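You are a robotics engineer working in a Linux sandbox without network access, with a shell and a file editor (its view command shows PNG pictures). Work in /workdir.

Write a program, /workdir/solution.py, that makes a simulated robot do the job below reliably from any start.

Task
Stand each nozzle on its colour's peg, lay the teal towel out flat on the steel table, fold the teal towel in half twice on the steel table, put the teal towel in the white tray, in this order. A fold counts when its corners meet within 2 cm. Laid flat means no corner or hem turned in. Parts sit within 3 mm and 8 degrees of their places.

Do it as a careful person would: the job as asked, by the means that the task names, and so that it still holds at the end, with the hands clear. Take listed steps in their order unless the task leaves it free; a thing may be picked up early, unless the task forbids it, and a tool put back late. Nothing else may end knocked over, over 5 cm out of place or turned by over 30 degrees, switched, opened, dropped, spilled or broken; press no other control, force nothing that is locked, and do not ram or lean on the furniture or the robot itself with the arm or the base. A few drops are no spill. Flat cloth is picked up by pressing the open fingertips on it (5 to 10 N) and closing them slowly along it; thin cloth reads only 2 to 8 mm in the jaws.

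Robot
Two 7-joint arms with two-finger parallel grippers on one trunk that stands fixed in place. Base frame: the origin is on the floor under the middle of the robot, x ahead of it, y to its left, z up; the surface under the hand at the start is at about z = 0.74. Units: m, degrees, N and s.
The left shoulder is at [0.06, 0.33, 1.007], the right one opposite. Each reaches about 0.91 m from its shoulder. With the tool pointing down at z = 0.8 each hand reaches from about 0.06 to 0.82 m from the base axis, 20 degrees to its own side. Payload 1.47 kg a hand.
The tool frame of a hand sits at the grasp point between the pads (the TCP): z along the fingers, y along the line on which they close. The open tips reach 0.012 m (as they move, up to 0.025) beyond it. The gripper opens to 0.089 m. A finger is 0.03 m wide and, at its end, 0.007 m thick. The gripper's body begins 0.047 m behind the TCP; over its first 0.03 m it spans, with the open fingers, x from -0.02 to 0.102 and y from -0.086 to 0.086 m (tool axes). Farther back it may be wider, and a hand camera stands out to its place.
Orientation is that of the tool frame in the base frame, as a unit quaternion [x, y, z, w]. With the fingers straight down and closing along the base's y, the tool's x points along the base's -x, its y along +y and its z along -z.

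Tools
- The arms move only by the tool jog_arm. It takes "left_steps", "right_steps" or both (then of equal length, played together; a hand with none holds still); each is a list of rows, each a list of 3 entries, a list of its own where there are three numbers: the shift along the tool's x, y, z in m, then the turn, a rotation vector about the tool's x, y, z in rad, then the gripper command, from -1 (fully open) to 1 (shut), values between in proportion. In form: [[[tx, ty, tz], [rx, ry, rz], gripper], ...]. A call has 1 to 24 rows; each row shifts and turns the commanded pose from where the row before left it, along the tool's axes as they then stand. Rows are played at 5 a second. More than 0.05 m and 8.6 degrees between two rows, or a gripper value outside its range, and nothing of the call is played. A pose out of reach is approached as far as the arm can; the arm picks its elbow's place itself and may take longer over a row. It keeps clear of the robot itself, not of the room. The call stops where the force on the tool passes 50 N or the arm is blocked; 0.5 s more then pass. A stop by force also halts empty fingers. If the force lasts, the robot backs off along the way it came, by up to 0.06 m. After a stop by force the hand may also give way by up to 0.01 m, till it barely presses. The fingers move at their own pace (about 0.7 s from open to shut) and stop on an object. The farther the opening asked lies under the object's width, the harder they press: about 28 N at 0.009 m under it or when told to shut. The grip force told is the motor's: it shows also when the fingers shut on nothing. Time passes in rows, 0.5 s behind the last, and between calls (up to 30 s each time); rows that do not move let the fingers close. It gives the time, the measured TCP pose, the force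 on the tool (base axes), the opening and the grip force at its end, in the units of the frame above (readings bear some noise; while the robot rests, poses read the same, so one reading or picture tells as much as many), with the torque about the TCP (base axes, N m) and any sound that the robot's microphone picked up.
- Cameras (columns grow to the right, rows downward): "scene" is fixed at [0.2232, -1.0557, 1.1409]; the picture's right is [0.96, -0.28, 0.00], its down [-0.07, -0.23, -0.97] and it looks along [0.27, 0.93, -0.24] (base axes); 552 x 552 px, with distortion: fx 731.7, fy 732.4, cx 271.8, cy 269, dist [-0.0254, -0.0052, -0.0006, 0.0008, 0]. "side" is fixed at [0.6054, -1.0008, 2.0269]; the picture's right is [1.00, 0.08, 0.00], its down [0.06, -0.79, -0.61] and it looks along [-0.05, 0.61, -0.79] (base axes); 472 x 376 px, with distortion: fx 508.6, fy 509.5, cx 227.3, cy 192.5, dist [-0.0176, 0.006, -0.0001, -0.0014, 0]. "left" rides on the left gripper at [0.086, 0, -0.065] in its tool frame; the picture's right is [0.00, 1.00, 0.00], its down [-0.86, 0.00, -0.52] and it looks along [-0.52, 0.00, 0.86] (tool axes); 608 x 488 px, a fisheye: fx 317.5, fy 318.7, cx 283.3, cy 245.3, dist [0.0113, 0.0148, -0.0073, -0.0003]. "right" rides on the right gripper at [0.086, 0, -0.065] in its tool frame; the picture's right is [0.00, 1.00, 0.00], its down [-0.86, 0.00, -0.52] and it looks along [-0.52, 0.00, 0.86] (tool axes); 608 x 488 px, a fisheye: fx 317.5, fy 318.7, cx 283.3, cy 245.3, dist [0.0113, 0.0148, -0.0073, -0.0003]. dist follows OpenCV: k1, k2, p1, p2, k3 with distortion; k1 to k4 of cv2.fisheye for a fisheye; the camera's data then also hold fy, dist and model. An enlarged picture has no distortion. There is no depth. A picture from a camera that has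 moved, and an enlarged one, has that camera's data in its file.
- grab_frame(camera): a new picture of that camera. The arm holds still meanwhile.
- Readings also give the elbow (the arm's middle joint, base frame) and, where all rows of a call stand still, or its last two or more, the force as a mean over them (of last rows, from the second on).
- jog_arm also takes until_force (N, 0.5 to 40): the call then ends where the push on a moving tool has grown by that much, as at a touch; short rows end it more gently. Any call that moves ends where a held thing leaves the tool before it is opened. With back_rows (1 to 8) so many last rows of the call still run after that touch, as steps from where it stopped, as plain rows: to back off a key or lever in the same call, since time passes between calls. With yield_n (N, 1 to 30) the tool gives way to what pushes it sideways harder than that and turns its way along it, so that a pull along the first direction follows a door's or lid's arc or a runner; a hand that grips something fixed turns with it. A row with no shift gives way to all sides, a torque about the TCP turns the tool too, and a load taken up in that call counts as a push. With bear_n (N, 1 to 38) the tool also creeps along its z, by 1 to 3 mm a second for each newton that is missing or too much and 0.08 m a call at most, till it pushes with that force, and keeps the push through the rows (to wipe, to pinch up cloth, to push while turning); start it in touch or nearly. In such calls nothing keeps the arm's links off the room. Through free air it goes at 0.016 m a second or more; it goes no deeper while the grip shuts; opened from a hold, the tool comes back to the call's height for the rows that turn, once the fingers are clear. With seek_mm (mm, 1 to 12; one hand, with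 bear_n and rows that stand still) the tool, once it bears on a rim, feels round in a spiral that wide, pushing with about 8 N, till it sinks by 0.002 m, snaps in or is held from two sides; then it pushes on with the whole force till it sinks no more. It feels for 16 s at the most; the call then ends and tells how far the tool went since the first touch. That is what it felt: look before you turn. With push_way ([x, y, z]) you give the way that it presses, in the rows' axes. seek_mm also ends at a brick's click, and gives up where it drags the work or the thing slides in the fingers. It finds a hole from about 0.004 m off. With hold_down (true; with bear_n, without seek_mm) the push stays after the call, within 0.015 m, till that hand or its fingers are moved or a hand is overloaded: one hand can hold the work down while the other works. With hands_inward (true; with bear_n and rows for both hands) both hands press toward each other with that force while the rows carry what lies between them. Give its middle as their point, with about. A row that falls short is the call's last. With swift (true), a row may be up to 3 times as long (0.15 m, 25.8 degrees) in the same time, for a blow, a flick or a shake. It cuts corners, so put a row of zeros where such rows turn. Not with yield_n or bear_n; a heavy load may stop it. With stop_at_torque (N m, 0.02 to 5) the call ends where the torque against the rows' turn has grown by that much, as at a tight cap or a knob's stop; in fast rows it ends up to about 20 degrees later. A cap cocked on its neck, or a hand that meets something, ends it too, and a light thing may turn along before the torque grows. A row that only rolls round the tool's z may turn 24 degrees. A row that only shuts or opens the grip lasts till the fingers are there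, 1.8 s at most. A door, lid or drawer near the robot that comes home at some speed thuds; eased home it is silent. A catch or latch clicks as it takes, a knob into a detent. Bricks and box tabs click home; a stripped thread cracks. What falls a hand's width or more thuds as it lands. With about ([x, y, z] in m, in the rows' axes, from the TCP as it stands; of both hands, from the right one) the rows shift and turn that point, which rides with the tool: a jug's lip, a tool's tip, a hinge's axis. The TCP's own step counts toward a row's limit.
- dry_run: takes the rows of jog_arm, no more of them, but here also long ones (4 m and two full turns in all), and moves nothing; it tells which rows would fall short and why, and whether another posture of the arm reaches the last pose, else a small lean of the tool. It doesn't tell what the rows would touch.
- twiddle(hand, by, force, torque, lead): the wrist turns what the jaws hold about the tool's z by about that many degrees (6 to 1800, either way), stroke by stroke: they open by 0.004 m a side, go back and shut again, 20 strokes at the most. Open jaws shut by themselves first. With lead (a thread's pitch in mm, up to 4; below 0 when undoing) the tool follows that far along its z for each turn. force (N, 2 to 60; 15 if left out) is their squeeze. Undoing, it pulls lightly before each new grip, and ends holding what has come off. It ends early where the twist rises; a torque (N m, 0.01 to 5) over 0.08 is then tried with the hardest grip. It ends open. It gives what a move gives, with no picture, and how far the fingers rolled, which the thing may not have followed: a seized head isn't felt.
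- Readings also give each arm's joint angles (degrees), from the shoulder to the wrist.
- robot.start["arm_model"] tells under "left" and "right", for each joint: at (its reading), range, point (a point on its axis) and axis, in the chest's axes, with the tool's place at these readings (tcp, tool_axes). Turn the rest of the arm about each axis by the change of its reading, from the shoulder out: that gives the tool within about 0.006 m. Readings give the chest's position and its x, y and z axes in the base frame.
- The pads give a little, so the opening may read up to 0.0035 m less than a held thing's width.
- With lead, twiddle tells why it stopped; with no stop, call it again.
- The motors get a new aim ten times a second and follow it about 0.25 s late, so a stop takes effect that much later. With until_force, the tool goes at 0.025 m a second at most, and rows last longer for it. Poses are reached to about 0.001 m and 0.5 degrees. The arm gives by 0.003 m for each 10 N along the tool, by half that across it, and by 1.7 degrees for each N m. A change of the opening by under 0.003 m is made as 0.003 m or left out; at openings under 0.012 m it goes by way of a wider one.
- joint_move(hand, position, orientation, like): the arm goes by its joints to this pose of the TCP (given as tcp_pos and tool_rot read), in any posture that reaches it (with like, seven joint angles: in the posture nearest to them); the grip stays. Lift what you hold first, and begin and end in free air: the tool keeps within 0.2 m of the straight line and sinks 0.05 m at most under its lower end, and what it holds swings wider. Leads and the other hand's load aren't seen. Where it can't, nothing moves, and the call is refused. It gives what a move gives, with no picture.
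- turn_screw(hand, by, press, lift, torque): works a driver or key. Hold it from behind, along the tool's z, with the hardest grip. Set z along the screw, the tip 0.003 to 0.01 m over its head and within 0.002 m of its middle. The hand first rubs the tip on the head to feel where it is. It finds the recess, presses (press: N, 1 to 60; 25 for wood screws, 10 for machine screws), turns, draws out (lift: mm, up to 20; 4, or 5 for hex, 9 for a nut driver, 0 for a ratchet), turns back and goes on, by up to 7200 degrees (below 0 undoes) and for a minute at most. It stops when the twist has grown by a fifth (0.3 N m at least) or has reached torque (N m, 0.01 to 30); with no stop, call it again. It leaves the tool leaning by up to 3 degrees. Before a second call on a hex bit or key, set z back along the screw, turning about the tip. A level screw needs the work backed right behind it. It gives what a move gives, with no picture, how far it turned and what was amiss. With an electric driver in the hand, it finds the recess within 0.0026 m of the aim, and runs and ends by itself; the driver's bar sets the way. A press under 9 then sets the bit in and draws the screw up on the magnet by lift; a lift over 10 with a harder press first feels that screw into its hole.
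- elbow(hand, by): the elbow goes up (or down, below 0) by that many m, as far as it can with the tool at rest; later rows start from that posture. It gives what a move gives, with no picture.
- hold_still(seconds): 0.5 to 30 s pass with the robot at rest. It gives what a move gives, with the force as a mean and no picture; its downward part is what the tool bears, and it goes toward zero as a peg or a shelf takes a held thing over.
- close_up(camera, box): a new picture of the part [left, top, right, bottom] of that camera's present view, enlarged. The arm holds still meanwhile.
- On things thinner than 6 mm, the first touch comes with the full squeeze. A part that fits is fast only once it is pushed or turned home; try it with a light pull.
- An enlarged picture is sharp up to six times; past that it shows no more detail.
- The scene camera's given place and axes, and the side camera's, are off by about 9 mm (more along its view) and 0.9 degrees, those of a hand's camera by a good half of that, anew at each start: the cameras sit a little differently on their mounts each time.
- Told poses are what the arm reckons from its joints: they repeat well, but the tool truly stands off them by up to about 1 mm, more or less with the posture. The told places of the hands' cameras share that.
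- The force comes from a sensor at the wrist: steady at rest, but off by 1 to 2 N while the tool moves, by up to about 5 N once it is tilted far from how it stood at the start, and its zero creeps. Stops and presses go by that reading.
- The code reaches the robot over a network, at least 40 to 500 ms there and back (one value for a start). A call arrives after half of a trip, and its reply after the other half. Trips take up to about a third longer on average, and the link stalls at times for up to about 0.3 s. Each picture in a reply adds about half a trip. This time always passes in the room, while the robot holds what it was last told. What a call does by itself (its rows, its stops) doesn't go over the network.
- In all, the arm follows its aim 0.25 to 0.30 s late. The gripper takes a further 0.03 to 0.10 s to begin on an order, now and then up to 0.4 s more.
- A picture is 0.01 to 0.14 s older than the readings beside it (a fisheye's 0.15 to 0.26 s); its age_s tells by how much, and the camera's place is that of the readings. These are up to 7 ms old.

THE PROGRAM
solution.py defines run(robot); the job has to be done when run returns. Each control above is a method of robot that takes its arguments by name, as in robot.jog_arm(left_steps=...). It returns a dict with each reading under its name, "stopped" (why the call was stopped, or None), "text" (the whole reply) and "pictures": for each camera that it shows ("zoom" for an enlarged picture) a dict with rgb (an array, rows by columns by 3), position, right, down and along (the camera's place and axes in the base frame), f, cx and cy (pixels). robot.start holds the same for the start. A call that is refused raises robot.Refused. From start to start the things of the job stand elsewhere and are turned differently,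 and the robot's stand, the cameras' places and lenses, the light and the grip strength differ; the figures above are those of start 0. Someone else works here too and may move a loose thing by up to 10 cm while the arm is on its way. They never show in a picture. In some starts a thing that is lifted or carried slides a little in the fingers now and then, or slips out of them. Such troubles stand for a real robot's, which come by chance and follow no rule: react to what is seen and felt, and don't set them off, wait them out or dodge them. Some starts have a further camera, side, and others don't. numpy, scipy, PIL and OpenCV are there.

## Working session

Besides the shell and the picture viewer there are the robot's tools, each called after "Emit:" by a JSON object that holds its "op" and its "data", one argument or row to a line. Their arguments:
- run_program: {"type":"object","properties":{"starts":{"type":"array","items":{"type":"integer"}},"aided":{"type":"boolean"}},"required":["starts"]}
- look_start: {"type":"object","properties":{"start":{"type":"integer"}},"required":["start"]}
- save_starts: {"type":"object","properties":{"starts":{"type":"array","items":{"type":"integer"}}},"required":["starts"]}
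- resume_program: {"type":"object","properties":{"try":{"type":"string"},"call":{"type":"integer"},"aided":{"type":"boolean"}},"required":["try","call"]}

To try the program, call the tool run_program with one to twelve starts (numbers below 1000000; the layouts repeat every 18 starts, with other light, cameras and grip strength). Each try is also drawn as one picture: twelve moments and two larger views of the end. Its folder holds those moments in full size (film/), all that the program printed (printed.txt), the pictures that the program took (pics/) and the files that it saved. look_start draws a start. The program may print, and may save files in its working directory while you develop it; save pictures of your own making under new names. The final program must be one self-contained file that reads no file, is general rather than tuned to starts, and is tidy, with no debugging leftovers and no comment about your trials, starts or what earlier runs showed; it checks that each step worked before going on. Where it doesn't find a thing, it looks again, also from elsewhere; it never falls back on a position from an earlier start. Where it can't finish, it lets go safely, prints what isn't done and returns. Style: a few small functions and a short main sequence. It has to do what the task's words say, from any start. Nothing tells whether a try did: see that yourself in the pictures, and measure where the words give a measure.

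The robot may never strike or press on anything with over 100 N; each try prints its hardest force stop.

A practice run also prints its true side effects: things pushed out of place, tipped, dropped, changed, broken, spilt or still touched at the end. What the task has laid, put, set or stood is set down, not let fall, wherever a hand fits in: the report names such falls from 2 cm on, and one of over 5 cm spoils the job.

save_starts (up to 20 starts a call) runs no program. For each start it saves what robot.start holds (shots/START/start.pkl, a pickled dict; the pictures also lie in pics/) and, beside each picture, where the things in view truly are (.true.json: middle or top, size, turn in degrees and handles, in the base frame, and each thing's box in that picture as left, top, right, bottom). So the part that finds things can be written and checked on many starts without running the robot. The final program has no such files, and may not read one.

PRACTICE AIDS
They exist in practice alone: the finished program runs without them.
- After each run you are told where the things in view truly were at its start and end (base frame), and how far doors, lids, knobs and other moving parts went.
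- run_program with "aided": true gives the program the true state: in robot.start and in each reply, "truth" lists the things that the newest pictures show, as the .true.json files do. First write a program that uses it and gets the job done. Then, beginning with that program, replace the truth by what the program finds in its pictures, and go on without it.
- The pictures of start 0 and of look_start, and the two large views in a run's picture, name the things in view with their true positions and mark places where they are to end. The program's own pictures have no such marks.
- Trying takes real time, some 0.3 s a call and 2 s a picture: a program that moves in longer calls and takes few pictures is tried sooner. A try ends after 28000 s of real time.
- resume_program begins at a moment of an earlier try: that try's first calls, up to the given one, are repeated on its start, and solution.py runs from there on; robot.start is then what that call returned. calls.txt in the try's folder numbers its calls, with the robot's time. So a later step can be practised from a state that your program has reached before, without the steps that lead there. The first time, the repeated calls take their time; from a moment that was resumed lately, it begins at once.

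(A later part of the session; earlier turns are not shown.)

Emit:
{"op": "run_program", "data": {
  "starts": [90,92,93,94,95,99,100,101,102,103,105,106],
  "aided": true
}}

```text
start 90: the program ran to its end; ended at 389 s after 198 calls; force stops 1, the hardest at 50 N; side effects: dr tray was pushed out of place; pressed on wallx- with the arm or base; picture: runs/040_start90/film.png
truly, at the start (base frame, m): red flow nozzle middle [0.508, 0.223, 0.762], turned -17.0 degrees; yellow flow nozzle middle [0.687, 0.114, 0.762], turned -131.0 degrees; green flow nozzle middle [0.502, 0.321, 0.762], turned 97.0 degrees; blue flow nozzle middle [0.498, 0.133, 0.762], turned 19.0 degrees; teal towel middle [0.648, -0.072, 0.758], its own corners [[0.592, -0.059, 0.741], [0.521, -0.165, 0.741], [0.639, -0.17, 0.764], [0.765, 0.013, 0.741]], 34% lying open; steel table top [0.735, -0.05, 0.74], turned -90.0 degrees; white tray top [0.615, -0.365, 0.744], turned -90.0 degrees
truly, at the end (base frame, m): red flow nozzle middle [0.508, 0.223, 0.762], turned -17.0 degrees; yellow flow nozzle middle [0.73, 0.081, 0.762], turned -120.0 degrees; green flow nozzle middle [0.502, 0.321, 0.762], turned 97.0 degrees; blue flow nozzle middle [0.498, 0.133, 0.762], turned 19.0 degrees; teal towel middle [0.664, -0.081, 0.746], its own corners [[0.696, 0.15, 0.751], [0.527, -0.011, 0.742], [0.679, -0.299, 0.741], [0.577, -0.094, 0.741]], 39% lying open; steel table top [0.735, -0.05, 0.74], turned -90.0 degrees; white tray top [0.614, -0.43, 0.744], turned -90.0 degrees; white tray middle [0.614, -0.43, 0.752], turned -90.0 degrees; bench multimeter range knob middle [0.629, -0.638, 0.949], turned to 0.0 degrees (shut 0.0, open 180.0)
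truly, parts that move: bench multimeter range knob turns from 0 (shut) to 180 (open) degrees: 0 at the start, 0 to 0 on the way, 0 at the end

start 92: the program ran to its end; ended at 383 s after 187 calls; force stops 0; side effects: dr tray was pushed out of place; picture: runs/040_start92/film.png
truly, at the start (base frame, m): red flow nozzle middle [0.455, 0.295, 0.762], turned -86.0 degrees; yellow flow nozzle middle [0.472, 0.504, 0.762], turned -88.0 degrees; green flow nozzle middle [0.47, 0.398, 0.762], turned -141.0 degrees; blue flow nozzle middle [0.602, 0.534, 0.762], turned 27.0 degrees; teal towel middle [0.622, 0.031, 0.759], its own corners [[0.569, 0.037, 0.741], [0.513, -0.012, 0.763], [0.607, -0.059, 0.741], [0.755, 0.074, 0.741]], 27% lying open; steel table top [0.685, 0.05, 0.74], turned -90.0 degrees; white tray top [0.565, -0.265, 0.744], turned -90.0 degrees; white tray middle [0.565, -0.265, 0.752], turned -90.0 degrees
truly, at the end (base frame, m): red flow nozzle middle [0.455, 0.295, 0.762], turned -86.0 degrees; yellow flow nozzle middle [0.472, 0.504, 0.762], turned -88.0 degrees; green flow nozzle middle [0.47, 0.398, 0.762], turned -141.0 degrees; blue flow nozzle middle [0.602, 0.534, 0.762], turned 27.0 degrees; teal towel middle [0.612, 0.027, 0.743], its own corners [[0.641, -0.205, 0.751], [0.472, -0.023, 0.741], [0.683, 0.262, 0.748], [0.467, 0.11, 0.741]], 59% lying open; steel table top [0.685, 0.05, 0.74], turned -90.0 degrees; white tray top [0.578, -0.33, 0.744], turned -92.0 degrees; white tray middle [0.578, -0.33, 0.752], turned -92.0 degrees; bench multimeter range knob middle [0.579, -0.538, 0.949], turned to 0.0 degrees (shut 0.0, open 180.0)
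truly, parts that move: bench multimeter range knob turns from 0 (shut) to 180 (open) degrees: 0 at the start, 0 to 0 on the way, 0 at the end

start 93: the program ran to its end; ended at 368 s after 170 calls; force stops 0; side effects: dr tray was pushed out of place; picture: runs/040_start93/film.png
truly, at the start (base frame, m): red flow nozzle middle [0.454, 0.303, 0.762], turned -29.0 degrees; yellow flow nozzle middle [0.479, 0.218, 0.762], turned -18.0 degrees; green flow nozzle middle [0.478, 0.171, 0.762], turned 177.0 degrees; blue flow nozzle middle [0.471, 0.113, 0.762], turned 170.0 degrees; teal towel middle [0.635, -0.034, 0.759], its own corners [[0.594, -0.055, 0.741], [0.586, -0.169, 0.741], [0.659, -0.111, 0.769], [0.711, 0.063, 0.741]], 29% lying open; steel table top [0.685, -0.05, 0.74], turned -90.0 degrees; white tray top [0.565, -0.365, 0.744], turned -90.0 degrees; white tray middle [0.565, -0.365, 0.752], turned -90.0 degrees
truly, at the end (base frame, m): red flow nozzle middle [0.454, 0.303, 0.762], turned -29.0 degrees; yellow flow nozzle middle [0.479, 0.218, 0.762], turned -18.0 degrees; green flow nozzle middle [0.478, 0.171, 0.762], turned 177.0 degrees; blue flow nozzle middle [0.471, 0.113, 0.762], turned 170.0 degrees; teal towel middle [0.61, -0.082, 0.748], its own corners [[0.681, -0.276, 0.742], [0.488, -0.186, 0.742], [0.61, 0.153, 0.741], [0.496, -0.018, 0.741]], 41% lying open; steel table top [0.685, -0.05, 0.74], turned -90.0 degrees; white tray top [0.566, -0.43, 0.744], turned -90.0 degrees; white tray middle [0.566, -0.43, 0.752], turned -90.0 degrees; bench multimeter range knob middle [0.579, -0.638, 0.949], turned to 0.0 degrees (shut 0.0, open 180.0)
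truly, parts that move: bench multimeter range knob turns from 0 (shut) to 180 (open) degrees: 0 at the start, 0 to 0 on the way, 0 at the end

start 94: the program ran to its end; ended at 521 s after 283 calls; force stops 0; side effects: dr tray was pushed out of place; picture: runs/040_start94/film.png
truly, at the start (base frame, m): red flow nozzle middle [0.451, 0.119, 0.762], turned -81.0 degrees; yellow flow nozzle middle [0.449, 0.305, 0.762], turned 35.0 degrees; green flow nozzle middle [0.572, 0.403, 0.762], turned -21.0 degrees; blue flow nozzle middle [0.44, 0.241, 0.762], turned 55.0 degrees; teal towel middle [0.641, -0.079, 0.757], its own corners [[0.59, -0.061, 0.741], [0.557, -0.184, 0.741], [0.627, -0.207, 0.741], [0.743, -0.017, 0.741]], 35% lying open; steel table top [0.685, -0.05, 0.74], turned -90.0 degrees; white tray top [0.565, -0.365, 0.744], turned -90.0 degrees
truly, at the end (base frame, m): red flow nozzle middle [0.476, 0.128, 0.762], turned -37.0 degrees; yellow flow nozzle middle [0.449, 0.305, 0.762], turned 35.0 degrees; green flow nozzle middle [0.572, 0.403, 0.762], turned -21.0 degrees; blue flow nozzle middle [0.44, 0.241, 0.762], turned 55.0 degrees; teal towel middle [0.524, -0.185, 0.744], its own corners [[0.443, -0.098, 0.741], [0.422, -0.132, 0.745], [0.424, -0.127, 0.744], [0.422, -0.136, 0.743]], 28% lying open; steel table top [0.685, -0.05, 0.74], turned -90.0 degrees; white tray top [0.566, -0.429, 0.744], turned -90.0 degrees; white tray middle [0.566, -0.429, 0.752], turned -90.0 degrees; bench multimeter range knob middle [0.579, -0.638, 0.949], turned to 0.0 degrees (shut 0.0, open 180.0)
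truly, parts that move: bench multimeter range knob turns from 0 (shut) to 180 (open) degrees: 0 at the start, 0 to 0 on the way, 0 at the end

start 95: the program ran to its end; ended at 355 s after 186 calls; force stops 0; side effects: dr tray was pushed out of place; picture: runs/040_start95/film.png
truly, at the start (base frame, m): red flow nozzle middle [0.558, 0.416, 0.762], turned 67.0 degrees; yellow flow nozzle middle [0.392, 0.169, 0.762], turned -164.0 degrees; green flow nozzle middle [0.422, 0.32, 0.762], turned 140.0 degrees; blue flow nozzle middle [0.407, 0.232, 0.762], turned 162.0 degrees; teal towel middle [0.579, -0.021, 0.762], its own corners [[0.531, -0.014, 0.741], [0.5, -0.122, 0.741], [0.57, -0.111, 0.741], [0.701, 0.064, 0.741]], 29% lying open; steel table top [0.635, -0.05, 0.74], turned -90.0 degrees; white tray top [0.515, -0.365, 0.744], turned -90.0 degrees; white tray middle [0.515, -0.365, 0.752], turned -90.0 degrees
truly, at the end (base frame, m): red flow nozzle middle [0.558, 0.416, 0.762], turned 67.0 degrees; yellow flow nozzle middle [0.392, 0.169, 0.762], turned -164.0 degrees; green flow nozzle middle [0.422, 0.32, 0.762], turned 140.0 degrees; blue flow nozzle middle [0.407, 0.232, 0.762], turned 162.0 degrees; teal towel middle [0.549, -0.063, 0.743], its own corners [[0.602, -0.307, 0.746], [0.407, -0.142, 0.741], [0.584, 0.16, 0.743], [0.417, 0.028, 0.741]], 57% lying open; steel table top [0.635, -0.05, 0.74], turned -90.0 degrees; white tray top [0.522, -0.441, 0.744], turned -93.0 degrees; white tray middle [0.522, -0.441, 0.752], turned -93.0 degrees; bench multimeter range knob middle [0.529, -0.638, 0.949], turned to 0.0 degrees (shut 0.0, open 180.0)
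truly, parts that move: bench multimeter range knob turns from 0 (shut) to 180 (open) degrees: 0 at the start, 0 to 0 on the way, 0 at the end

start 99: the program ran to its end; ended at 389 s after 212 calls; force stops 0; side effects: dr tray was pushed out of place; picture: runs/040_start99/film.png
truly, at the start (base frame, m): red flow nozzle middle [0.368, 0.346, 0.762], turned 87.0 degrees; yellow flow nozzle middle [0.353, 0.177, 0.762], turned 102.0 degrees; green flow nozzle middle [0.327, 0.288, 0.762], turned -72.0 degrees; blue flow nozzle middle [0.525, 0.152, 0.762], turned 106.0 degrees; teal towel middle [0.513, -0.079, 0.759], its own corners [[0.466, -0.067, 0.741], [0.412, -0.176, 0.741], [0.498, -0.184, 0.741], [0.535, -0.035, 0.81]], 28% lying open; steel table top [0.585, -0.05, 0.74], turned -90.0 degrees; white tray top [0.465, -0.365, 0.744], turned -90.0 degrees; white tray middle [0.465, -0.365, 0.752], turned -90.0 degrees
truly, at the end (base frame, m): red flow nozzle middle [0.368, 0.346, 0.762], turned 87.0 degrees; yellow flow nozzle middle [0.353, 0.177, 0.762], turned 102.0 degrees; green flow nozzle middle [0.327, 0.288, 0.762], turned -72.0 degrees; blue flow nozzle middle [0.521, 0.157, 0.762], turned 105.0 degrees; teal towel middle [0.41, -0.189, 0.743], its own corners [[0.313, -0.131, 0.744], [0.312, -0.131, 0.746], [0.318, -0.124, 0.741], [0.313, -0.127, 0.742]], 27% lying open; steel table top [0.585, -0.05, 0.74], turned -90.0 degrees; white tray top [0.465, -0.43, 0.744], turned -90.0 degrees; white tray middle [0.465, -0.43, 0.752], turned -90.0 degrees; bench multimeter range knob middle [0.479, -0.638, 0.949], turned to 0.0 degrees (shut 0.0, open 180.0)
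truly, parts that move: bench multimeter range knob turns from 0 (shut) to 180 (open) degrees: 0 at the start, 0 to 0 on the way, 0 at the end

start 100: the program ran to its end; ended at 336 s after 193 calls; force stops 0; side effects: dr tray was pushed out of place; picture: runs/040_start100/film.png
truly, at the start (base frame, m): red flow nozzle middle [0.516, 0.21, 0.762], turned 70.0 degrees; yellow flow nozzle middle [0.346, 0.194, 0.762], turned -46.0 degrees; green flow nozzle middle [0.359, 0.3, 0.762], turned -140.0 degrees; blue flow nozzle middle [0.344, 0.112, 0.762], turned 57.0 degrees; teal towel middle [0.532, 0.004, 0.759], its own corners [[0.476, 0.003, 0.741], [0.438, -0.102, 0.741], [0.54, -0.09, 0.741], [0.562, 0.047, 0.776]], 32% lying open; steel table top [0.585, -0.05, 0.74], turned -90.0 degrees; white tray top [0.465, -0.365, 0.744], turned -90.0 degrees; white tray middle [0.465, -0.365, 0.752], turned -90.0 degrees
truly, at the end (base frame, m): red flow nozzle middle [0.516, 0.21, 0.762], turned 70.0 degrees; yellow flow nozzle middle [0.346, 0.194, 0.762], turned -46.0 degrees; green flow nozzle middle [0.359, 0.3, 0.762], turned -140.0 degrees; blue flow nozzle middle [0.344, 0.112, 0.762], turned 57.0 degrees; teal towel middle [0.455, -0.085, 0.743], its own corners [[0.48, -0.285, 0.741], [0.339, -0.277, 0.741], [0.343, 0.099, 0.771], [0.492, 0.105, 0.746]], 74% lying open; steel table top [0.585, -0.05, 0.74], turned -90.0 degrees; white tray top [0.463, -0.443, 0.744], turned -90.0 degrees; white tray middle [0.463, -0.443, 0.752], turned -90.0 degrees; bench multimeter range knob middle [0.479, -0.638, 0.949], turned to 0.0 degrees (shut 0.0, open 180.0)
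truly, parts that move: bench multimeter range knob turns from 0 (shut) to 180 (open) degrees: 0 at the start, 0 to 0 on the way, 0 at the end

start 101: the program ran to its end; ended at 370 s after 177 calls; force stops 0; side effects: dr tray was pushed out of place; picture: runs/040_start101/film.png
truly, at the start (base frame, m): red flow nozzle middle [0.509, 0.322, 0.762], turned 158.0 degrees; yellow flow nozzle middle [0.477, 0.247, 0.762], turned 104.0 degrees; green flow nozzle middle [0.477, 0.17, 0.762], turned 45.0 degrees; blue flow nozzle middle [0.482, 0.382, 0.762], turned -98.0 degrees; teal towel middle [0.635, -0.014, 0.755], its own corners [[0.581, -0.004, 0.741], [0.536, -0.121, 0.741], [0.635, -0.141, 0.741], [0.797, 0.061, 0.741]], 40% lying open; steel table top [0.735, 0.0, 0.74], turned -90.0 degrees; white tray top [0.615, -0.315, 0.744], turned -90.0 degrees; white tray middle [0.615, -0.315, 0.752], turned -90.0 degrees
truly, at the end (base frame, m): red flow nozzle middle [0.509, 0.322, 0.762], turned 158.0 degrees; yellow flow nozzle middle [0.477, 0.247, 0.762], turned 104.0 degrees; green flow nozzle middle [0.524, 0.179, 0.762], turned 115.0 degrees; blue flow nozzle middle [0.482, 0.382, 0.762], turned -98.0 degrees; teal towel middle [0.563, -0.028, 0.743], its own corners [[0.506, -0.223, 0.741], [0.507, -0.221, 0.743], [0.499, 0.16, 0.753], [0.51, 0.166, 0.741]], 50% lying open; steel table top [0.735, 0.0, 0.74], turned -90.0 degrees; white tray top [0.616, -0.38, 0.744], turned -90.0 degrees; white tray middle [0.616, -0.38, 0.752], turned -90.0 degrees
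truly, parts that move: bench multimeter range knob turns from 0 (shut) to 180 (open) degrees: 0 at the start, 0 to 0 on the way, 0 at the end

start 102: the program ran to its end; ended at 306 s after 182 calls; force stops 0; side effects: dr tray was pushed out of place; picture: runs/040_start102/film.png
truly, at the start (base frame, m): red flow nozzle middle [0.455, 0.234, 0.762], turned 134.0 degrees; yellow flow nozzle middle [0.642, 0.106, 0.762], turned -38.0 degrees; green flow nozzle middle [0.424, 0.175, 0.762], turned 94.0 degrees; blue flow nozzle middle [0.455, 0.443, 0.762], turned 1.0 degrees; teal towel middle [0.579, -0.08, 0.759], its own corners [[0.523, -0.074, 0.741], [0.494, -0.21, 0.741], [0.586, -0.177, 0.758], [0.718, 0.019, 0.741]], 37% lying open; steel table top [0.685, -0.05, 0.74], turned -90.0 degrees; white tray top [0.565, -0.365, 0.744], turned -90.0 degrees
truly, at the end (base frame, m): red flow nozzle middle [0.455, 0.234, 0.762], turned 134.0 degrees; yellow flow nozzle middle [0.726, 0.118, 0.762], turned -10.0 degrees; green flow nozzle middle [0.424, 0.175, 0.762], turned 94.0 degrees; blue flow nozzle middle [0.455, 0.443, 0.762], turned 1.0 degrees; teal towel middle [0.479, -0.204, 0.747], its own corners [[0.367, -0.236, 0.699], [0.442, -0.105, 0.741], [0.42, -0.137, 0.741], [0.372, -0.241, 0.695]], 27% lying open; steel table top [0.685, -0.05, 0.74], turned -90.0 degrees; white tray top [0.563, -0.434, 0.744], turned -90.0 degrees; white tray middle [0.563, -0.434, 0.752], turned -90.0 degrees; bench multimeter range knob middle [0.579, -0.638, 0.949], turned to 0.0 degrees (shut 0.0, open 180.0)
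truly, parts that move: bench multimeter range knob turns from 0 (shut) to 180 (open) degrees: 0 at the start, 0 to 0 on the way, 0 at the end

start 103: the program ran to its end; ended at 252 s after 132 calls; force stops 0; side effects: dr tray was pushed out of place; picture: runs/040_start103/film.png
truly, at the start (base frame, m): red flow nozzle middle [0.532, 0.192, 0.762], turned -171.0 degrees; yellow flow nozzle middle [0.476, 0.205, 0.762], turned 87.0 degrees; green flow nozzle middle [0.484, 0.387, 0.762], turned -80.0 degrees; blue flow nozzle middle [0.5, 0.474, 0.762], turned 64.0 degrees; teal towel middle [0.642, -0.033, 0.762], its own corners [[0.594, -0.039, 0.741], [0.567, -0.155, 0.741], [0.648, -0.129, 0.75], [0.756, 0.084, 0.741]], 32% lying open; steel table top [0.735, 0.0, 0.74], turned -90.0 degrees; white tray top [0.615, -0.315, 0.744], turned -90.0 degrees; white tray middle [0.615, -0.315, 0.752], turned -90.0 degrees
truly, at the end (base frame, m): red flow nozzle middle [0.532, 0.192, 0.762], turned -171.0 degrees; yellow flow nozzle middle [0.476, 0.205, 0.762], turned 87.0 degrees; green flow nozzle middle [0.484, 0.387, 0.762], turned -80.0 degrees; blue flow nozzle middle [0.5, 0.474, 0.762], turned 64.0 degrees; teal towel middle [0.566, -0.032, 0.744], its own corners [[0.525, -0.223, 0.741], [0.523, -0.226, 0.742], [0.497, 0.148, 0.741], [0.503, 0.154, 0.741]], 48% lying open; steel table top [0.735, 0.0, 0.74], turned -90.0 degrees; white tray top [0.615, -0.381, 0.744], turned -90.0 degrees; white tray middle [0.615, -0.381, 0.752], turned -90.0 degrees
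truly, parts that move: bench multimeter range knob turns from 0 (shut) to 180 (open) degrees: 0 at the start, 0 to 0 on the way, 0 at the end

start 105: the program ran to its end; ended at 391 s after 220 calls; force stops 0; side effects: dr tray was pushed out of place; picture: runs/040_start105/film.png
truly, at the start (base frame, m): red flow nozzle middle [0.499, 0.278, 0.762], turned -168.0 degrees; yellow flow nozzle middle [0.493, 0.17, 0.762], turned 138.0 degrees; green flow nozzle middle [0.7, 0.438, 0.762], turned -81.0 degrees; blue flow nozzle middle [0.495, 0.442, 0.762], turned 4.0 degrees; teal towel middle [0.649, -0.025, 0.762], its own corners [[0.604, -0.042, 0.741], [0.614, -0.156, 0.741], [0.68, -0.109, 0.741], [0.749, 0.093, 0.741]], 29% lying open; steel table top [0.735, 0.0, 0.74], turned -90.0 degrees; white tray top [0.615, -0.315, 0.744], turned -90.0 degrees
truly, at the end (base frame, m): red flow nozzle middle [0.499, 0.278, 0.762], turned -168.0 degrees; yellow flow nozzle middle [0.513, 0.176, 0.762], turned 164.0 degrees; green flow nozzle middle [0.7, 0.438, 0.762], turned -81.0 degrees; blue flow nozzle middle [0.495, 0.442, 0.762], turned 4.0 degrees; teal towel middle [0.559, -0.14, 0.744], its own corners [[0.466, -0.077, 0.744], [0.463, -0.076, 0.746], [0.47, -0.065, 0.741], [0.468, -0.07, 0.742]], 27% lying open; steel table top [0.735, 0.0, 0.74], turned -90.0 degrees; white tray top [0.616, -0.38, 0.744], turned -90.0 degrees; white tray middle [0.616, -0.38, 0.752], turned -90.0 degrees; bench multimeter range knob middle [0.629, -0.588, 0.949], turned to 0.0 degrees (shut 0.0, open 180.0)
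truly, parts that move: bench multimeter range knob turns from 0 (shut) to 180 (open) degrees: 0 at the start, 0 to 0 on the way, 0 at the end

start 106: the program ran to its end; ended at 336 s after 150 calls; force stops 0; side effects: dr tray was pushed out of place; picture: runs/040_start106/film.png
truly, at the start (base frame, m): red flow nozzle middle [0.473, 0.22, 0.762], turned 21.0 degrees; yellow flow nozzle middle [0.479, 0.363, 0.762], turned -12.0 degrees; green flow nozzle middle [0.621, 0.146, 0.762], turned 139.0 degrees; blue flow nozzle middle [0.483, 0.139, 0.762], turned 84.0 degrees; teal towel middle [0.646, -0.08, 0.759], its own corners [[0.585, -0.076, 0.741], [0.531, -0.122, 0.756], [0.622, -0.166, 0.749], [0.787, 0.002, 0.741]], 31% lying open; steel table top [0.685, -0.05, 0.74], turned -90.0 degrees; white tray top [0.565, -0.365, 0.744], turned -90.0 degrees
truly, at the end (base frame, m): red flow nozzle middle [0.473, 0.22, 0.762], turned 21.0 degrees; yellow flow nozzle middle [0.479, 0.363, 0.762], turned -12.0 degrees; green flow nozzle middle [0.636, 0.166, 0.762], turned 148.0 degrees; blue flow nozzle middle [0.483, 0.139, 0.762], turned 84.0 degrees; teal towel middle [0.56, -0.066, 0.745], its own corners [[0.6, -0.262, 0.741], [0.424, -0.24, 0.741], [0.598, 0.097, 0.741], [0.582, 0.111, 0.754]], 59% lying open; steel table top [0.685, -0.05, 0.74], turned -90.0 degrees; white tray top [0.564, -0.431, 0.744], turned -90.0 degrees; white tray middle [0.564, -0.431, 0.752], turned -90.0 degrees
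truly, parts that move: bench multimeter range knob turns from 0 (shut) to 180 (open) degrees: 0 at the start, 0 to 0 on the way, 0 at the end
```

```bash
cd /workdir/dev; for d in ../runs/040*; do echo == $d; grep -e ' X ' -e FOLD1 -e thin $d/log.txt | cut -d']' -f2- | sed 's/ X //; s/z\[.*//' | awk '/^scoop/{printf "%s -> ",$0; next} {print}'; done
```

```text
== ../runs/040_start100
== ../runs/040_start101
 FOLD1 sides 2 10 | 393 397 | 393 397 
off -0.012 270
   thin [0.0022]
== ../runs/040_start102
 FOLD1 sides 13 27 | 398 396 | 410 384 
off 0 90
up max 125 [[55,-45,-249],[-50,-7,-192],[-29,16,-209],[35,43,-249]] w 0.0121
turned max 135 [[47,63,-250],[5,-52,-192],[-15,-33,-209],[-33,39,-250]] w 0.0121
low max 148 [[27,63,-272],[2,-58,-191],[-12,-33,-210],[17,63,-272]] w 0.0121
laid90 max 155 [[-241,36,-66],[-152,-85,-40],[-178,-64,-40],[-241,40,-59]] w 0.0121
laid90 max 165 [[-246,42,-60],[-150,-90,-40],[-177,-66,-39],[-243,46,-55]] w 0.0121
laid270 max 170 [[-226,-58,-52],[-140,85,-40],[-160,50,-40],[-225,-61,-57]] w 0.0024
free max 168 [[-123,-16,-328],[-37,125,-311],[-57,91,-311],[-121,-19,-332]] w 0.0887
scoop 0.02 0.03 0 ->    thin [0.]
free max 166 [[-124,-13,-327],[-35,125,-310],[-53,93,-310],[-122,-15,-331]] w 0.0887
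scoop 0.028 0.04 4 ->    thin [0.]
free max 158 [[-126,-9,-349],[-49,123,-311],[-68,92,-311],[-117,-13,-355]] w 0.0887
scoop 0.02 0.035 5 ->    thin [0.002]
free max 160 [[-121,-6,-353],[-46,125,-311],[-68,93,-311],[-116,-11,-357]] w 0.0887
== ../runs/040_start103
 FOLD1 sides 5 7 | 393 395 | 390 398 
off 0.012 270
   thin [0.0033]
== ../runs/040_start105
 FOLD1 sides 12 5 | 391 391 | 392 390 
off 0.012 90
up max 35 [[-35,1,-207],[-36,-8,-192],[-63,12,-201],[-46,8,-210]] w 0.004
turned max 27 [[7,-46,-206],[16,-55,-205],[-5,-70,-200],[0,-52,-208]] w 0.004
low max 28 [[5,-46,-206],[16,-56,-206],[-5,-71,-200],[-2,-53,-209]] w 0.004
laid90 max 19 [[-166,-52,-37],[-167,-60,-39],[-173,-69,-34],[-171,-61,-36]] w 0.004
laid90 max 18 [[-167,-55,-37],[-167,-61,-39],[-174,-71,-33],[-172,-61,-35]] w 0.004
laid270 max 19 [[-169,61,-36],[-174,65,-34],[-160,77,-39],[-170,65,-38]] w 0.004
free max 19 [[-64,100,-307],[-70,104,-305],[-55,116,-310],[-66,104,-309]] w 0.0884
scoop 0.028 0.04 4 -> laid90 max 14 [[-174,59,-36],[-178,62,-34],[-170,72,-39],[-174,66,-38]] w 0.006
free max 14 [[-71,98,-307],[-75,101,-305],[-68,111,-310],[-71,105,-309]] w 0.0888
scoop 0.02 0.035 5 -> laid90 max 16 [[-171,67,-38],[-176,67,-36],[-166,79,-41],[-171,73,-40]] w 0.0044
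free max 16 [[-68,106,-308],[-72,106,-306],[-62,118,-311],[-68,112,-310]] w 0.0888
scoop 0.02 0.03 0 -> laid90 max 14 [[-176,63,-38],[-179,64,-36],[-172,75,-41],[-174,70,-40]] w 0.006
free max 14 [[-72,102,-310],[-75,104,-308],[-68,114,-313],[-70,109,-312]] w 0.0888
== ../runs/040_start106
== ../runs/040_start90
   thin [0.0084,0.0023]
== ../runs/040_start92
   thin [0.0015,0.0024]
   thin [0.]
== ../runs/040_start93
   thin [0.004,0.0024]
== ../runs/040_start94
 FOLD1 sides 3 1 | 386 387 | 388 385 
off 0.028 90
up max 51 [[-81,14,-185],[-57,-6,-207],[-46,-2,-209],[-35,5,-205]] w 0.0067
turned max 44 [[-12,-80,-187],[7,-60,-207],[1,-52,-209],[-6,-40,-205]] w 0.0059
low max 44 [[-16,-78,-186],[5,-59,-208],[-2,-53,-209],[-9,-39,-205]] w 0.0059
laid90 max 33 [[-155,-76,-34],[-175,-58,-38],[-177,-54,-37],[-176,-51,-35]] w 0.0059
laid90 max 29 [[-154,-74,-35],[-173,-60,-38],[-175,-56,-37],[-174,-53,-35]] w 0.0059
laid270 max 24 [[-157,84,-37],[-170,73,-35],[-171,66,-36],[-165,61,-38]] w 0.0056
free max 24 [[-52,123,-308],[-65,112,-306],[-66,106,-307],[-60,100,-309]] w 0.0888
scoop 0.02 0.035 5 -> laid90 max 7 [[-179,70,-36],[-181,65,-37],[-177,71,-37],[-175,66,-39]] w 0.0052
free max 6 [[-73,109,-308],[-76,105,-309],[-72,110,-309],[-70,105,-311]] w 0.0888
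scoop 0.02 0.03 0 -> laid90 max 7 [[-181,69,-36],[-185,64,-37],[-181,69,-38],[-180,63,-39]] w 0.0059
free max 7 [[-76,109,-308],[-80,104,-309],[-76,109,-310],[-75,103,-311]] w 0.0888
scoop 0.028 0.04 4 -> laid90 max 43 [[-150,92,-40],[-170,58,-36],[-168,63,-37],[-170,54,-38]] w 0.0048
free max 43 [[-45,132,-311],[-66,98,-307],[-64,103,-308],[-66,94,-309]] w 0.0884
== ../runs/040_start95
   thin [0.,0.]
== ../runs/040_start99
 FOLD1 sides 2 5 | 395 396 | 394 397 
off 0 90
up max 29 [[-49,-8,-214],[-52,-12,-210],[-74,4,-205],[-57,0,-216]] w 0.006
turned max 36 [[10,-46,-215],[9,-49,-210],[-10,-74,-205],[-1,-55,-216]] w 0.0056
low max 36 [[-4,-46,-215],[-2,-49,-210],[-24,-74,-204],[-12,-55,-216]] w 0.0056
laid90 max 18 [[-180,-52,-37],[-176,-55,-39],[-182,-69,-33],[-180,-63,-37]] w 0.0056
laid90 max 15 [[-177,-54,-37],[-175,-55,-39],[-181,-67,-33],[-180,-62,-37]] w 0.0056
laid270 max 18 [[-181,55,-36],[-181,56,-35],[-172,70,-39],[-183,58,-38]] w 0.0056
free max 18 [[-75,95,-307],[-75,96,-306],[-66,110,-310],[-77,98,-309]] w 0.0888
scoop 0.028 0.04 4 -> laid90 max 16 [[-173,53,-37],[-175,53,-35],[-171,68,-40],[-172,64,-38]] w 0.0048
free max 16 [[-67,93,-307],[-68,93,-305],[-65,108,-310],[-66,104,-308]] w 0.0888
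scoop 0.02 0.035 5 -> laid90 max 12 [[-182,59,-37],[-183,59,-36],[-177,68,-40],[-182,63,-39]] w 0.0056
free max 12 [[-77,98,-308],[-78,98,-307],[-72,107,-311],[-77,102,-310]] w 0.0888
scoop 0.02 0.03 0 -> laid90 max 10 [[-179,60,-37],[-180,60,-35],[-174,67,-40],[-179,64,-39]] w 0.004
free max 10 [[-73,99,-309],[-74,99,-307],[-68,106,-312],[-73,103,-311]] w 0.0888
```

```bash
cd /workdir/dev; python sm.py '040*' | grep -v FOLD2 | cut -c1-110 | awk '/^==/{printf "\n%s %s: ",$2,$3; next} {printf "%s | ",$0}' | sed 's/\[\[[^]]*\],\[[^]]*\]\]//g; s/ h\.[0-9]* s\./ s./g'; echo; grep -B3 -A3 "limit at 50" ../runs/040_start90/trace.txt | sed 's/ w=[0-9]*//; s/ T\[\[.*//' | cut -c1-420
```

```text
040_start100 {tuck:0: 29: 0.32 firstR[1,0.005] w2.5 s.449 >L[3,.005] w8.1 T0.418 | 62: 0.62 FLIP  w2.8/2.5 T0.286 | 81: 0.69 PL1R | 89: 0.75 firstR[1,0.005] w2.5 s.453 >L[3,.004] w2.5 T0.419 | 122: 0.61 FLIP  w2.5/3.1 T0.286 | 141: 0.68 firstR[0,0.004] w2.0 s.483 >L[2,.005] w2.5 T0.447 | 174: 0.6 FLIP  w2.5/2.5 T0.286 | 193: 0.74 | 
040_start101 {tuck:0: 30: 0.4 firstR[1,0.006] w2.5 s.448 >L[3,.004] w2.2 T0.418 | 63: 0.59 FLIP  w3.2/2.5 T0.285 | 82: 0.73 PL1LR | 90: 0.82 PL1L | 98: 0.8 PL1LR | 106: 0.88 SMOOTH  w3.2/2.5 T0.255 | 125: 0.93 PL1L | 133: 0.93 SMOOTH  w2.5/2.5 T0.302 | 152: 0.99 w2.5/2.5 | 168:FOLD1 0.51 THIN[0.0022] | 
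040_start102 {tuck:0.008: 28: 0.37 firstR[1,0.003] w2.0 s.48 >L[3,.005] w2.4 T0.431 | 61: 0.63 FLIP  w2.4/2.4 T0.302 | 81: 0.78 PL1LR | 89: 0.98 PL1L | 97: 0.99 w2.0/2.4 | 113:FOLD1 0.52 w12.1 | 
040_start103 {tuck:0: 30: 0.32 firstR[1,0.006] w2.4 s.45 >L[3,.006] w3.5 T0.413 | 63: 0.59 FLIP  w2.4/2.4 T0.301 | 82: 0.71 PL1LR | 90: 0.82 PL1L | 98: 0.93 PL1L | 106: 0.98 w2.4/2.4 | 122:FOLD1 0.52 w3.3 THIN[0.0033] | 
040_start105 {tuck:0: 30: 0.29 firstR[1,0.005] w2.4 s.451 >L[3,.005] w4.0 T0.407 | 63: 0.61 FLIP  w2.4/2.4 T0.302 | 82: 0.75 PL1LR | 90: 0.86 PL1LR | 98: 0.97 SMOOTH  w2.4/2.4 T0.302 | 117: 0.97 w2.4/2.4 | 133:FOLD1 0.5 w4.0 | 
040_start106 {tuck:0: 29: 0.31 firstR[1,0.028] w3.2 s.433 >L[3,.005] w2.4 T0.42 | 62: 0.5 firstR[0,0.005] w2.0 s.482 >L[2,.015] w2.4 T0.43 | 97: 0.59 firstR[1,0.004] w2.4 s.453 >L[3,.034] w2.8 T0.389 | 131: 0.64 FLIP  w2.4/2.4 T0.302 | 150: 0.59 | 
040_start90 {tuck:0.008: 29: 0.34 firstR[1,0.006] w2.3 s.449 >L[3,.003] w2.9 T0.428 MISS57 MISS59 | 62: 0.57 FLIP  w3.2/2.3 T0.301 | 81: 0.48 firstR[0,0.043] w3.2 s.404 >L[2,.004] w2.3 T0.411 | 114: 0.51 FLIP  w8.4/2.3 THIN[0.0084,0.0023] | 127: 0.51 firstR[3,0.005] w2.3 s.456 >L[1,.005] w3.5 T0.393 | 161: 0.6 firstR[2,0.006] w2.3 s.442 >L[0,.003] w2.0 T0.438 | 198: 0.39 | 
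040_start92 {tuck:0.008: 29: 0.27 firstR[1,0.022] w2.7 s.425 >L[3,.004] w0.9 T0.406 | 62: 0.55 firstL[2,0.004] w2.1 s.458 >R[0,.005] w2.4 T0.431 | 96: 0.45 FLIP  w1.5/2.4 THIN[0.0015,0.0024] | 109: 0.45 firstL[3,0.004] w2.1 s.472 >R[1,.005] w1.5 T0.431 | 143: 0.5 firstR[0,0.003] w2.1 s.483 >L[2,.005] THIN[0.] >L[2,.006] w3.3 T0.458 MISS182 MISS184 | 187: 0.59 | 
040_start93 {tuck:0.008: 29: 0.29 firstR[1,0.004] w2.4 s.455 >L[3,.009] w4.0 T0.405 | 63: 0.59 FLIP  w4.0/2.4 THIN[0.004,0.0024] | 76: 0.59 FLIP  w4.0/2.4 T0.286 | 95: 0.71 PL1LR | 103: 0.76 firstR[1,0.004] w2.4 s.429 >L[3,.005] w3.6 T0.383 | 137: 0.4 firstR[0,0.015] w2.0 s.428 >L[2,.004] w2.4 T0.409 | 170: 0.41 | 
040_start94 {tuck:0.008: 29: 0.35 firstR[1,0.006] w3.0 s.446 >L[3,.002] w3.3 T0.418 | 63: 0.61 FLIP  w3.3/2.2 T0.302 | 82: 0.73 PL1R | 90: 0.78 firstR[1,0.005] w3.0 s.436 >L[3,.005] w5.2 T0.372 | 124: 0.5 FLIP  w2.2/2.2 T0.302 | 144: 0.76 PL1LR | 152: 0.86 PL1LR | 160: 0.97 SMOOTH  w2.2/3.0 T0.302 | 180: 1.0 w3.0/2.2 | 196:FOLD1 0.5 w6.7 | 
040_start95 {tuck:0: 28: 0.29 firstR[1,0.005] w2.2 s.448 >L[3,.006] w12.6 T0.409 | 61: 0.6 FLIP  w3.7/2.2 T0.287 | 80: 0.69 PL1R | 88: 0.75 firstL[2,0.004] w2.2 s.447 >R[0,.002] w1.9 T0.380 | 122: 0.64 FLIP  THIN[0.,0.] | 134: 0.64 FLIP  w2.2/3.0 T0.304 | 153: 0.66 firstL[2,0.003] w3.0 s.438 >R[0,.005] w1.5 T0.450 | 186: 0.57 | 
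040_start99 {tuck:0.008: 29: 0.28 firstR[1,0.004] w2.4 s.443 >L[3,.005] w2.4 T0.417 | 62: 0.63 FLIP  w2.4/2.4 T0.302 | 82: 0.8 PL1LR | 90: 0.97 SMOOTH  w2.4/2.4 T0.293 | 109: 0.99 w2.4/2.4 | 125:FOLD1 0.51 w6.0 | 
63 jog_arm t=119.5 {left_steps:6 right_steps:6 swift:True} l:[0.7003,0.1032,0.8556] F[0.3,0.3,0.1] g0.0397/0.1 e[0.323,0.2989,1.1419] q[0.3,54.5,35.3,61.4,-29.3,72.2,-3.4] r:[0.5235,-0.1346,0.8559] F[-0.4,0.1,-0.5] g0.0397/0.0 e[0.174,-0.2861,1.278] q[20.1,14.1,2.9,118.7,-1.0,47.0,59.0]
64 grab_frame t=119.5 {camera:left} 
65 grab_frame t=119.5 {camera:right} 
66 jog_arm t=122.1 {left_steps:2 right_steps:2} l:[0.7005,0.1035,0.7982] F[0.6,0.2,0.7] g0.0397/0.8 e[0.333,0.3,1.1217] q[-0.1,58.8,34.8,63.6,-32.0,66.8,-1.9] r:[0.5229,-0.136,0.7983] F[-0.2,-0.3,-1.0] g0.0397/0.1 e[0.2009,-0.2759,1.2639] q[20.2,20.3,2.6,120.9,-1.5,38.8,59.3] STOP stopped in row 2 (left hand): the force on the tool passed its limit at 50 N (the readings are from after the stop); the commanded pose is
67 jog_arm t=124.5 {left_steps:1 right_steps:1 until_force:12} l:[0.7034,0.1044,0.7743] F[-0.6,-0.2,2.2] g0.0397/0.1 e[0.336,0.3002,1.1142] q[0.3,60.4,33.3,64.6,-32.8,63.3,-1.1] r:[0.524,-0.1354,0.766] F[-0.5,-0.3,0.0] g0.0397/0.6 e[0.2181,-0.269,1.2521] q[20.4,24.5,2.4,121.1,-1.8,34.2,59.5] STOP stopped in row 1 (left hand): the force on the tool changed by as much as was asked; the commanded pose now lies on the ro
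68 jog_arm t=127.5 {left_steps:8 right_steps:8} l:[0.6927,0.0887,0.7722] F[0.2,0.5,1.1] g0.0032/20.6 e[0.3342,0.2959,1.118] q[1.1,59.5,33.4,66.9,-32.7,62.1,0.9] r:[0.5359,-0.1191,0.7664] F[-1.0,-0.8,4.3] g0.0032/2.0 e[0.227,-0.262,1.244] q[21.4,27.0,2.5,117.0,-1.9,35.8,60.7] | stops so far: 1, the hardest at 50 N
69 jog_arm t=129.1 {left_steps:2 right_steps:2} l:[0.6923,0.0884,0.7917] F[0.3,0.2,0.0] g0.0032/20.5 e[0.3309,0.295,1.125] q[1.3,58.0,33.7,65.9,-31.8,64.6,0.3] r:[0.5352,-0.119,0.7844] F[-0.5,-0.1,-0.5] g0.0023/20.7 e[0.2181,-0.266,1.2511] q[21.4,24.7,2.6,116.9,-1.7,38.3,60.6] | stops so far: 1, the hardest at 50 N
```

```bash
cd /workdir/runs; grep MISS 040_start90/log.txt 040_start92/log.txt; sed -n '53,60p' 040_start90/trace.txt | sed 's/ w=[0-9]*//; s/ T\[\[.*//' | cut -c1-520;  sed -n '180,185p' 040_start92/trace.txt | sed 's/ w=[0-9]*//; s/ T\[\[.*//' | cut -c1-520; python - <<'E'
import re,glob
for d in sorted(glob.glob('/workdir/runs/0[34][90]_*')):
    m=min((float(x),l.split()[0]) for l in open(d+'/trace.txt') for x in re.findall(r' e\[(-?[\d.]+),',l)); print(d[-11:],m,end='; ')
E
```

```text
040_start90/log.txt:[57 108s]   MISS left [0.6974,0.1257,0.773,252.5939,0.0,-0.0,0.0] [0.7039,0.1234,0.8005]
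040_start90/log.txt:[59 113s]   MISS left [0.7039,0.1234,0.855,252.4338,1.9823,-0.9619,0.035] [0.6987,0.1263,0.8283]
040_start92/log.txt:[182 375s]   MISS right [0.6442,-0.1983,0.773,-280.0,0.0,0.0,0.0] [0.6439,-0.1969,0.7881]
040_start92/log.txt:[184 378s]   MISS right [0.6439,-0.1969,0.855,-280.3889,0.2642,-0.6751,0.035] [0.6416,-0.2001,0.8398]
53 jog_arm t=94.8 {left_steps:7 right_steps:7} l:[0.5632,0.0314,1.0943] F[0.0,0.3,-0.3] g0.0029/21.4 e[0.228,0.275,1.2469] q[8.5,27.6,34.2,63.2,-15.0,93.2,111.3] r:[0.5623,-0.1896,1.0954] F[-0.2,-0.1,-0.8] g0.0023/20.6 e[0.1531,-0.298,1.288] q[24.0,9.3,-9.4,84.7,1.4,86.1,59.8]
54 jog_arm t=100.0 {left_steps:3 right_steps:3 until_force:2.5} l:[0.5634,0.1354,1.0939] F[0.5,-1.5,-0.1] g0.0029/21.2 e[0.18,0.313,1.2787] q[-4.9,14.8,31.4,79.8,-7.4,87.3,98.7] r:[0.5621,-0.2933,1.0949] F[-0.3,1.8,-0.5] g0.0023/20.6 e[0.1391,-0.319,1.294] q[17.1,5.4,-13.8,89.6,1.3,85.1,48.3] STOP stopped in row 3 (right hand): the force on the tool changed by as much as was asked; the commanded pose now lies on the row's line, as far along as the tool got | stopped in row 3 (right hand): the force on the tool chan
55 jog_arm t=103.3 {left_steps:9 right_steps:9} l:[0.4019,0.1277,0.8964] F[0.2,-0.4,0.0] g0.0029/21.3 e[0.0538,0.3,1.3031] q[-4.6,-10.1,34.5,138.3,7.5,50.4,97.2] r:[0.4021,-0.2831,0.8951] F[-0.5,0.6,-0.3] g0.0023/21.0 e[0.0189,-0.351,1.3008] q[16.8,-18.8,-8.8,148.3,-3.8,50.3,56.0]
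56 jog_arm t=106.4 {left_steps:12 right_steps:12} l:[0.6833,0.1265,0.8014] F[-1.7,0.4,7.2] g0.0029/20.3 e[0.3131,0.299,1.1609] q[2.3,49.3,23.2,75.8,-20.4,58.7,101.3] r:[0.6823,-0.2825,0.7961] F[-0.3,0.5,0.0] g0.0023/20.8 e[0.2891,-0.2891,1.1931] q[12.6,41.4,-10.6,87.5,8.8,51.9,44.3]
57 jog_arm t=108.4 {left_steps:3 right_steps:3} l:[0.7039,0.1234,0.8005] F[-8.3,0.7,32.8] g0.0029/20.6 e[0.3199,0.2951,1.147] q[3.2,52.5,22.7,70.4,-20.5,58.7,100.2] r:[0.6973,-0.2822,0.7739] F[-0.5,0.6,-0.1] g0.0023/20.5 e[0.3049,-0.2879,1.1709] q[11.9,46.5,-10.1,82.4,9.2,51.9,44.3]
58 jog_arm t=110.7 {left_steps:1 right_steps:1} l:[0.7042,0.1234,0.7997] F[-0.2,0.6,1.5] g0.0345/0.0 e[0.3199,0.295,1.1477] q[3.4,52.3,22.3,70.9,-20.2,58.3,100.3] r:[0.6979,-0.2822,0.7735] F[-0.5,0.2,-0.2] g0.0345/0.1 e[0.3049,-0.2879,1.1709] q[11.9,46.5,-10.1,82.4,9.2,51.9,44.3]
59 jog_arm t=112.6 {left_steps:2 right_steps:2} l:[0.6987,0.1263,0.8283] F[0.3,0.3,0.2] g0.0348/0.0 e[0.316,0.2919,1.155] q[4.1,50.8,22.2,67.8,-19.1,65.0,99.5] r:[0.6978,-0.2827,0.8552] F[-0.3,-0.3,-0.4] g0.0345/0.2 e[0.284,-0.292,1.199] q[12.2,39.8,-11.0,79.6,7.9,61.3,45.0]
60 jog_arm t=114.8 {left_steps:7 right_steps:7 swift:True} l:[0.5426,0.0716,1.0497] F[0.5,0.1,0.0] g0.0887/0.0 e[0.0881,0.3001,1.3018] q[-17.8,-3.8,45.6,113.6,0.6,47.6,27.8] r:[0.5425,-0.2284,1.0503] F[0.0,0.0,-0.4] g0.0887/0.2 e[0.047,-0.3382,1.304] q[15.4,-13.0,-4.6,124.2,3.8,47.5,8.9]
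180 jog_arm t=368.9 {left_steps:9 right_steps:9} l:[0.3485,0.2398,0.8945] F[-0.2,-0.2,-0.2] g0.0033/28.1 e[-0.0579,0.1161,1.177] q[-50.4,-59.7,60.7,151.6,50.9,75.9,74.8] r:[0.3474,-0.1988,0.896] F[0.3,0.5,0.2] g0.0021/28.1 e[-0.047,-0.2612,1.2761] q[-17.4,-32.3,40.8,152.1,24.7,56.5,104.6]
181 jog_arm t=372.9 {left_steps:12 right_steps:12} l:[0.6283,0.2388,0.7961] F[-0.6,-0.2,-0.3] g0.0033/27.6 e[0.2319,0.128,1.142] q[-119.8,-58.7,112.5,98.0,59.3,66.6,75.0] r:[0.6264,-0.1995,0.7951] F[0.1,0.3,0.3] g0.0021/28.5 e[0.279,-0.366,1.205] q[-17.2,39.7,35.9,98.8,-28.7,51.4,131.2]
182 jog_arm t=375.0 {left_steps:3 right_steps:3} l:[0.6435,0.2388,0.7732] F[0.0,-0.5,0.3] g0.0033/28.4 e[0.2481,0.1321,1.125] q[-123.5,-62.0,115.2,93.8,61.0,65.9,75.3] r:[0.6439,-0.1969,0.7881] F[-7.6,-0.9,24.1] g0.0021/24.7 e[0.2911,-0.3599,1.192] q[-14.6,42.8,34.1,94.3,-29.8,52.1,131.5]
183 jog_arm t=377.2 {left_steps:1 right_steps:1} l:[0.6439,0.2387,0.773] F[0.0,-0.1,0.0] g0.0351/0.2 e[0.2481,0.1321,1.125] q[-123.5,-62.0,115.2,93.9,61.0,65.9,75.3] r:[0.6439,-0.1965,0.7883] F[0.1,0.0,0.1] g0.0348/0.0 e[0.29,-0.359,1.1941] q[-14.5,42.5,33.9,94.6,-29.5,51.8,131.4]
184 jog_arm t=378.5 {left_steps:2 right_steps:2} l:[0.6444,0.2389,0.8556] F[-0.3,-0.6,0.1] g0.0351/0.0 e[0.2341,0.14,1.1561] q[-121.3,-56.1,108.6,91.8,55.2,73.5,77.7] r:[0.6416,-0.2001,0.8398] F[0.1,0.0,0.4] g0.0348/0.0 e[0.2719,-0.3599,1.214] q[-16.3,37.5,36.0,93.7,-25.1,57.3,128.3]
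185 jog_arm t=381.4 {left_steps:6 right_steps:6 swift:True} l:[0.4889,0.1697,1.0502] F[0.5,0.2,0.2] g0.0888/0.1 e[-0.0172,0.1909,1.258] q[-45.8,-37.6,52.9,128.2,41.4,59.6,-10.3] r:[0.4901,-0.1296,1.0492] F[-0.1,0.0,0.3] g0.0888/0.0 e[-0.0042,-0.251,1.2871] q[-28.7,-25.5,47.0,126.7,25.1,51.6,6.6]
030_start63 (-0.1641, '13'); 039_start72 (-0.0453, '259'); 039_start73 (-0.046, '78'); 039_start74 (-0.047, '109'); 039_start75 (-0.047, '152'); 039_start76 (-0.046, '202'); 039_start77 (-0.107, '113'); 039_start78 (-0.0609, '212'); 039_start79 (-0.1261, '109'); 039_start80 (-0.126, '284'); 039_start81 (-0.175, '164'); 039_start82 (-0.1751, '126'); 039_start89 (-0.0391, '95'); 40_start100 (-0.179, '185'); 40_start101 (-0.047, '31'); 40_start102 (-0.0471, '54'); 40_start103 (-0.046, '123'); 40_start105 (-0.0471, '134'); 40_start106 (-0.06, '142'); 040_start90 (-0.045, '17'); 040_start92 (-0.0653, '136'); 040_start93 (-0.0642, '163'); 040_start94 (-0.047, '117'); 040_start95 (-0.1209, '179'); 040_start99 (-0.178, '74'); 
```

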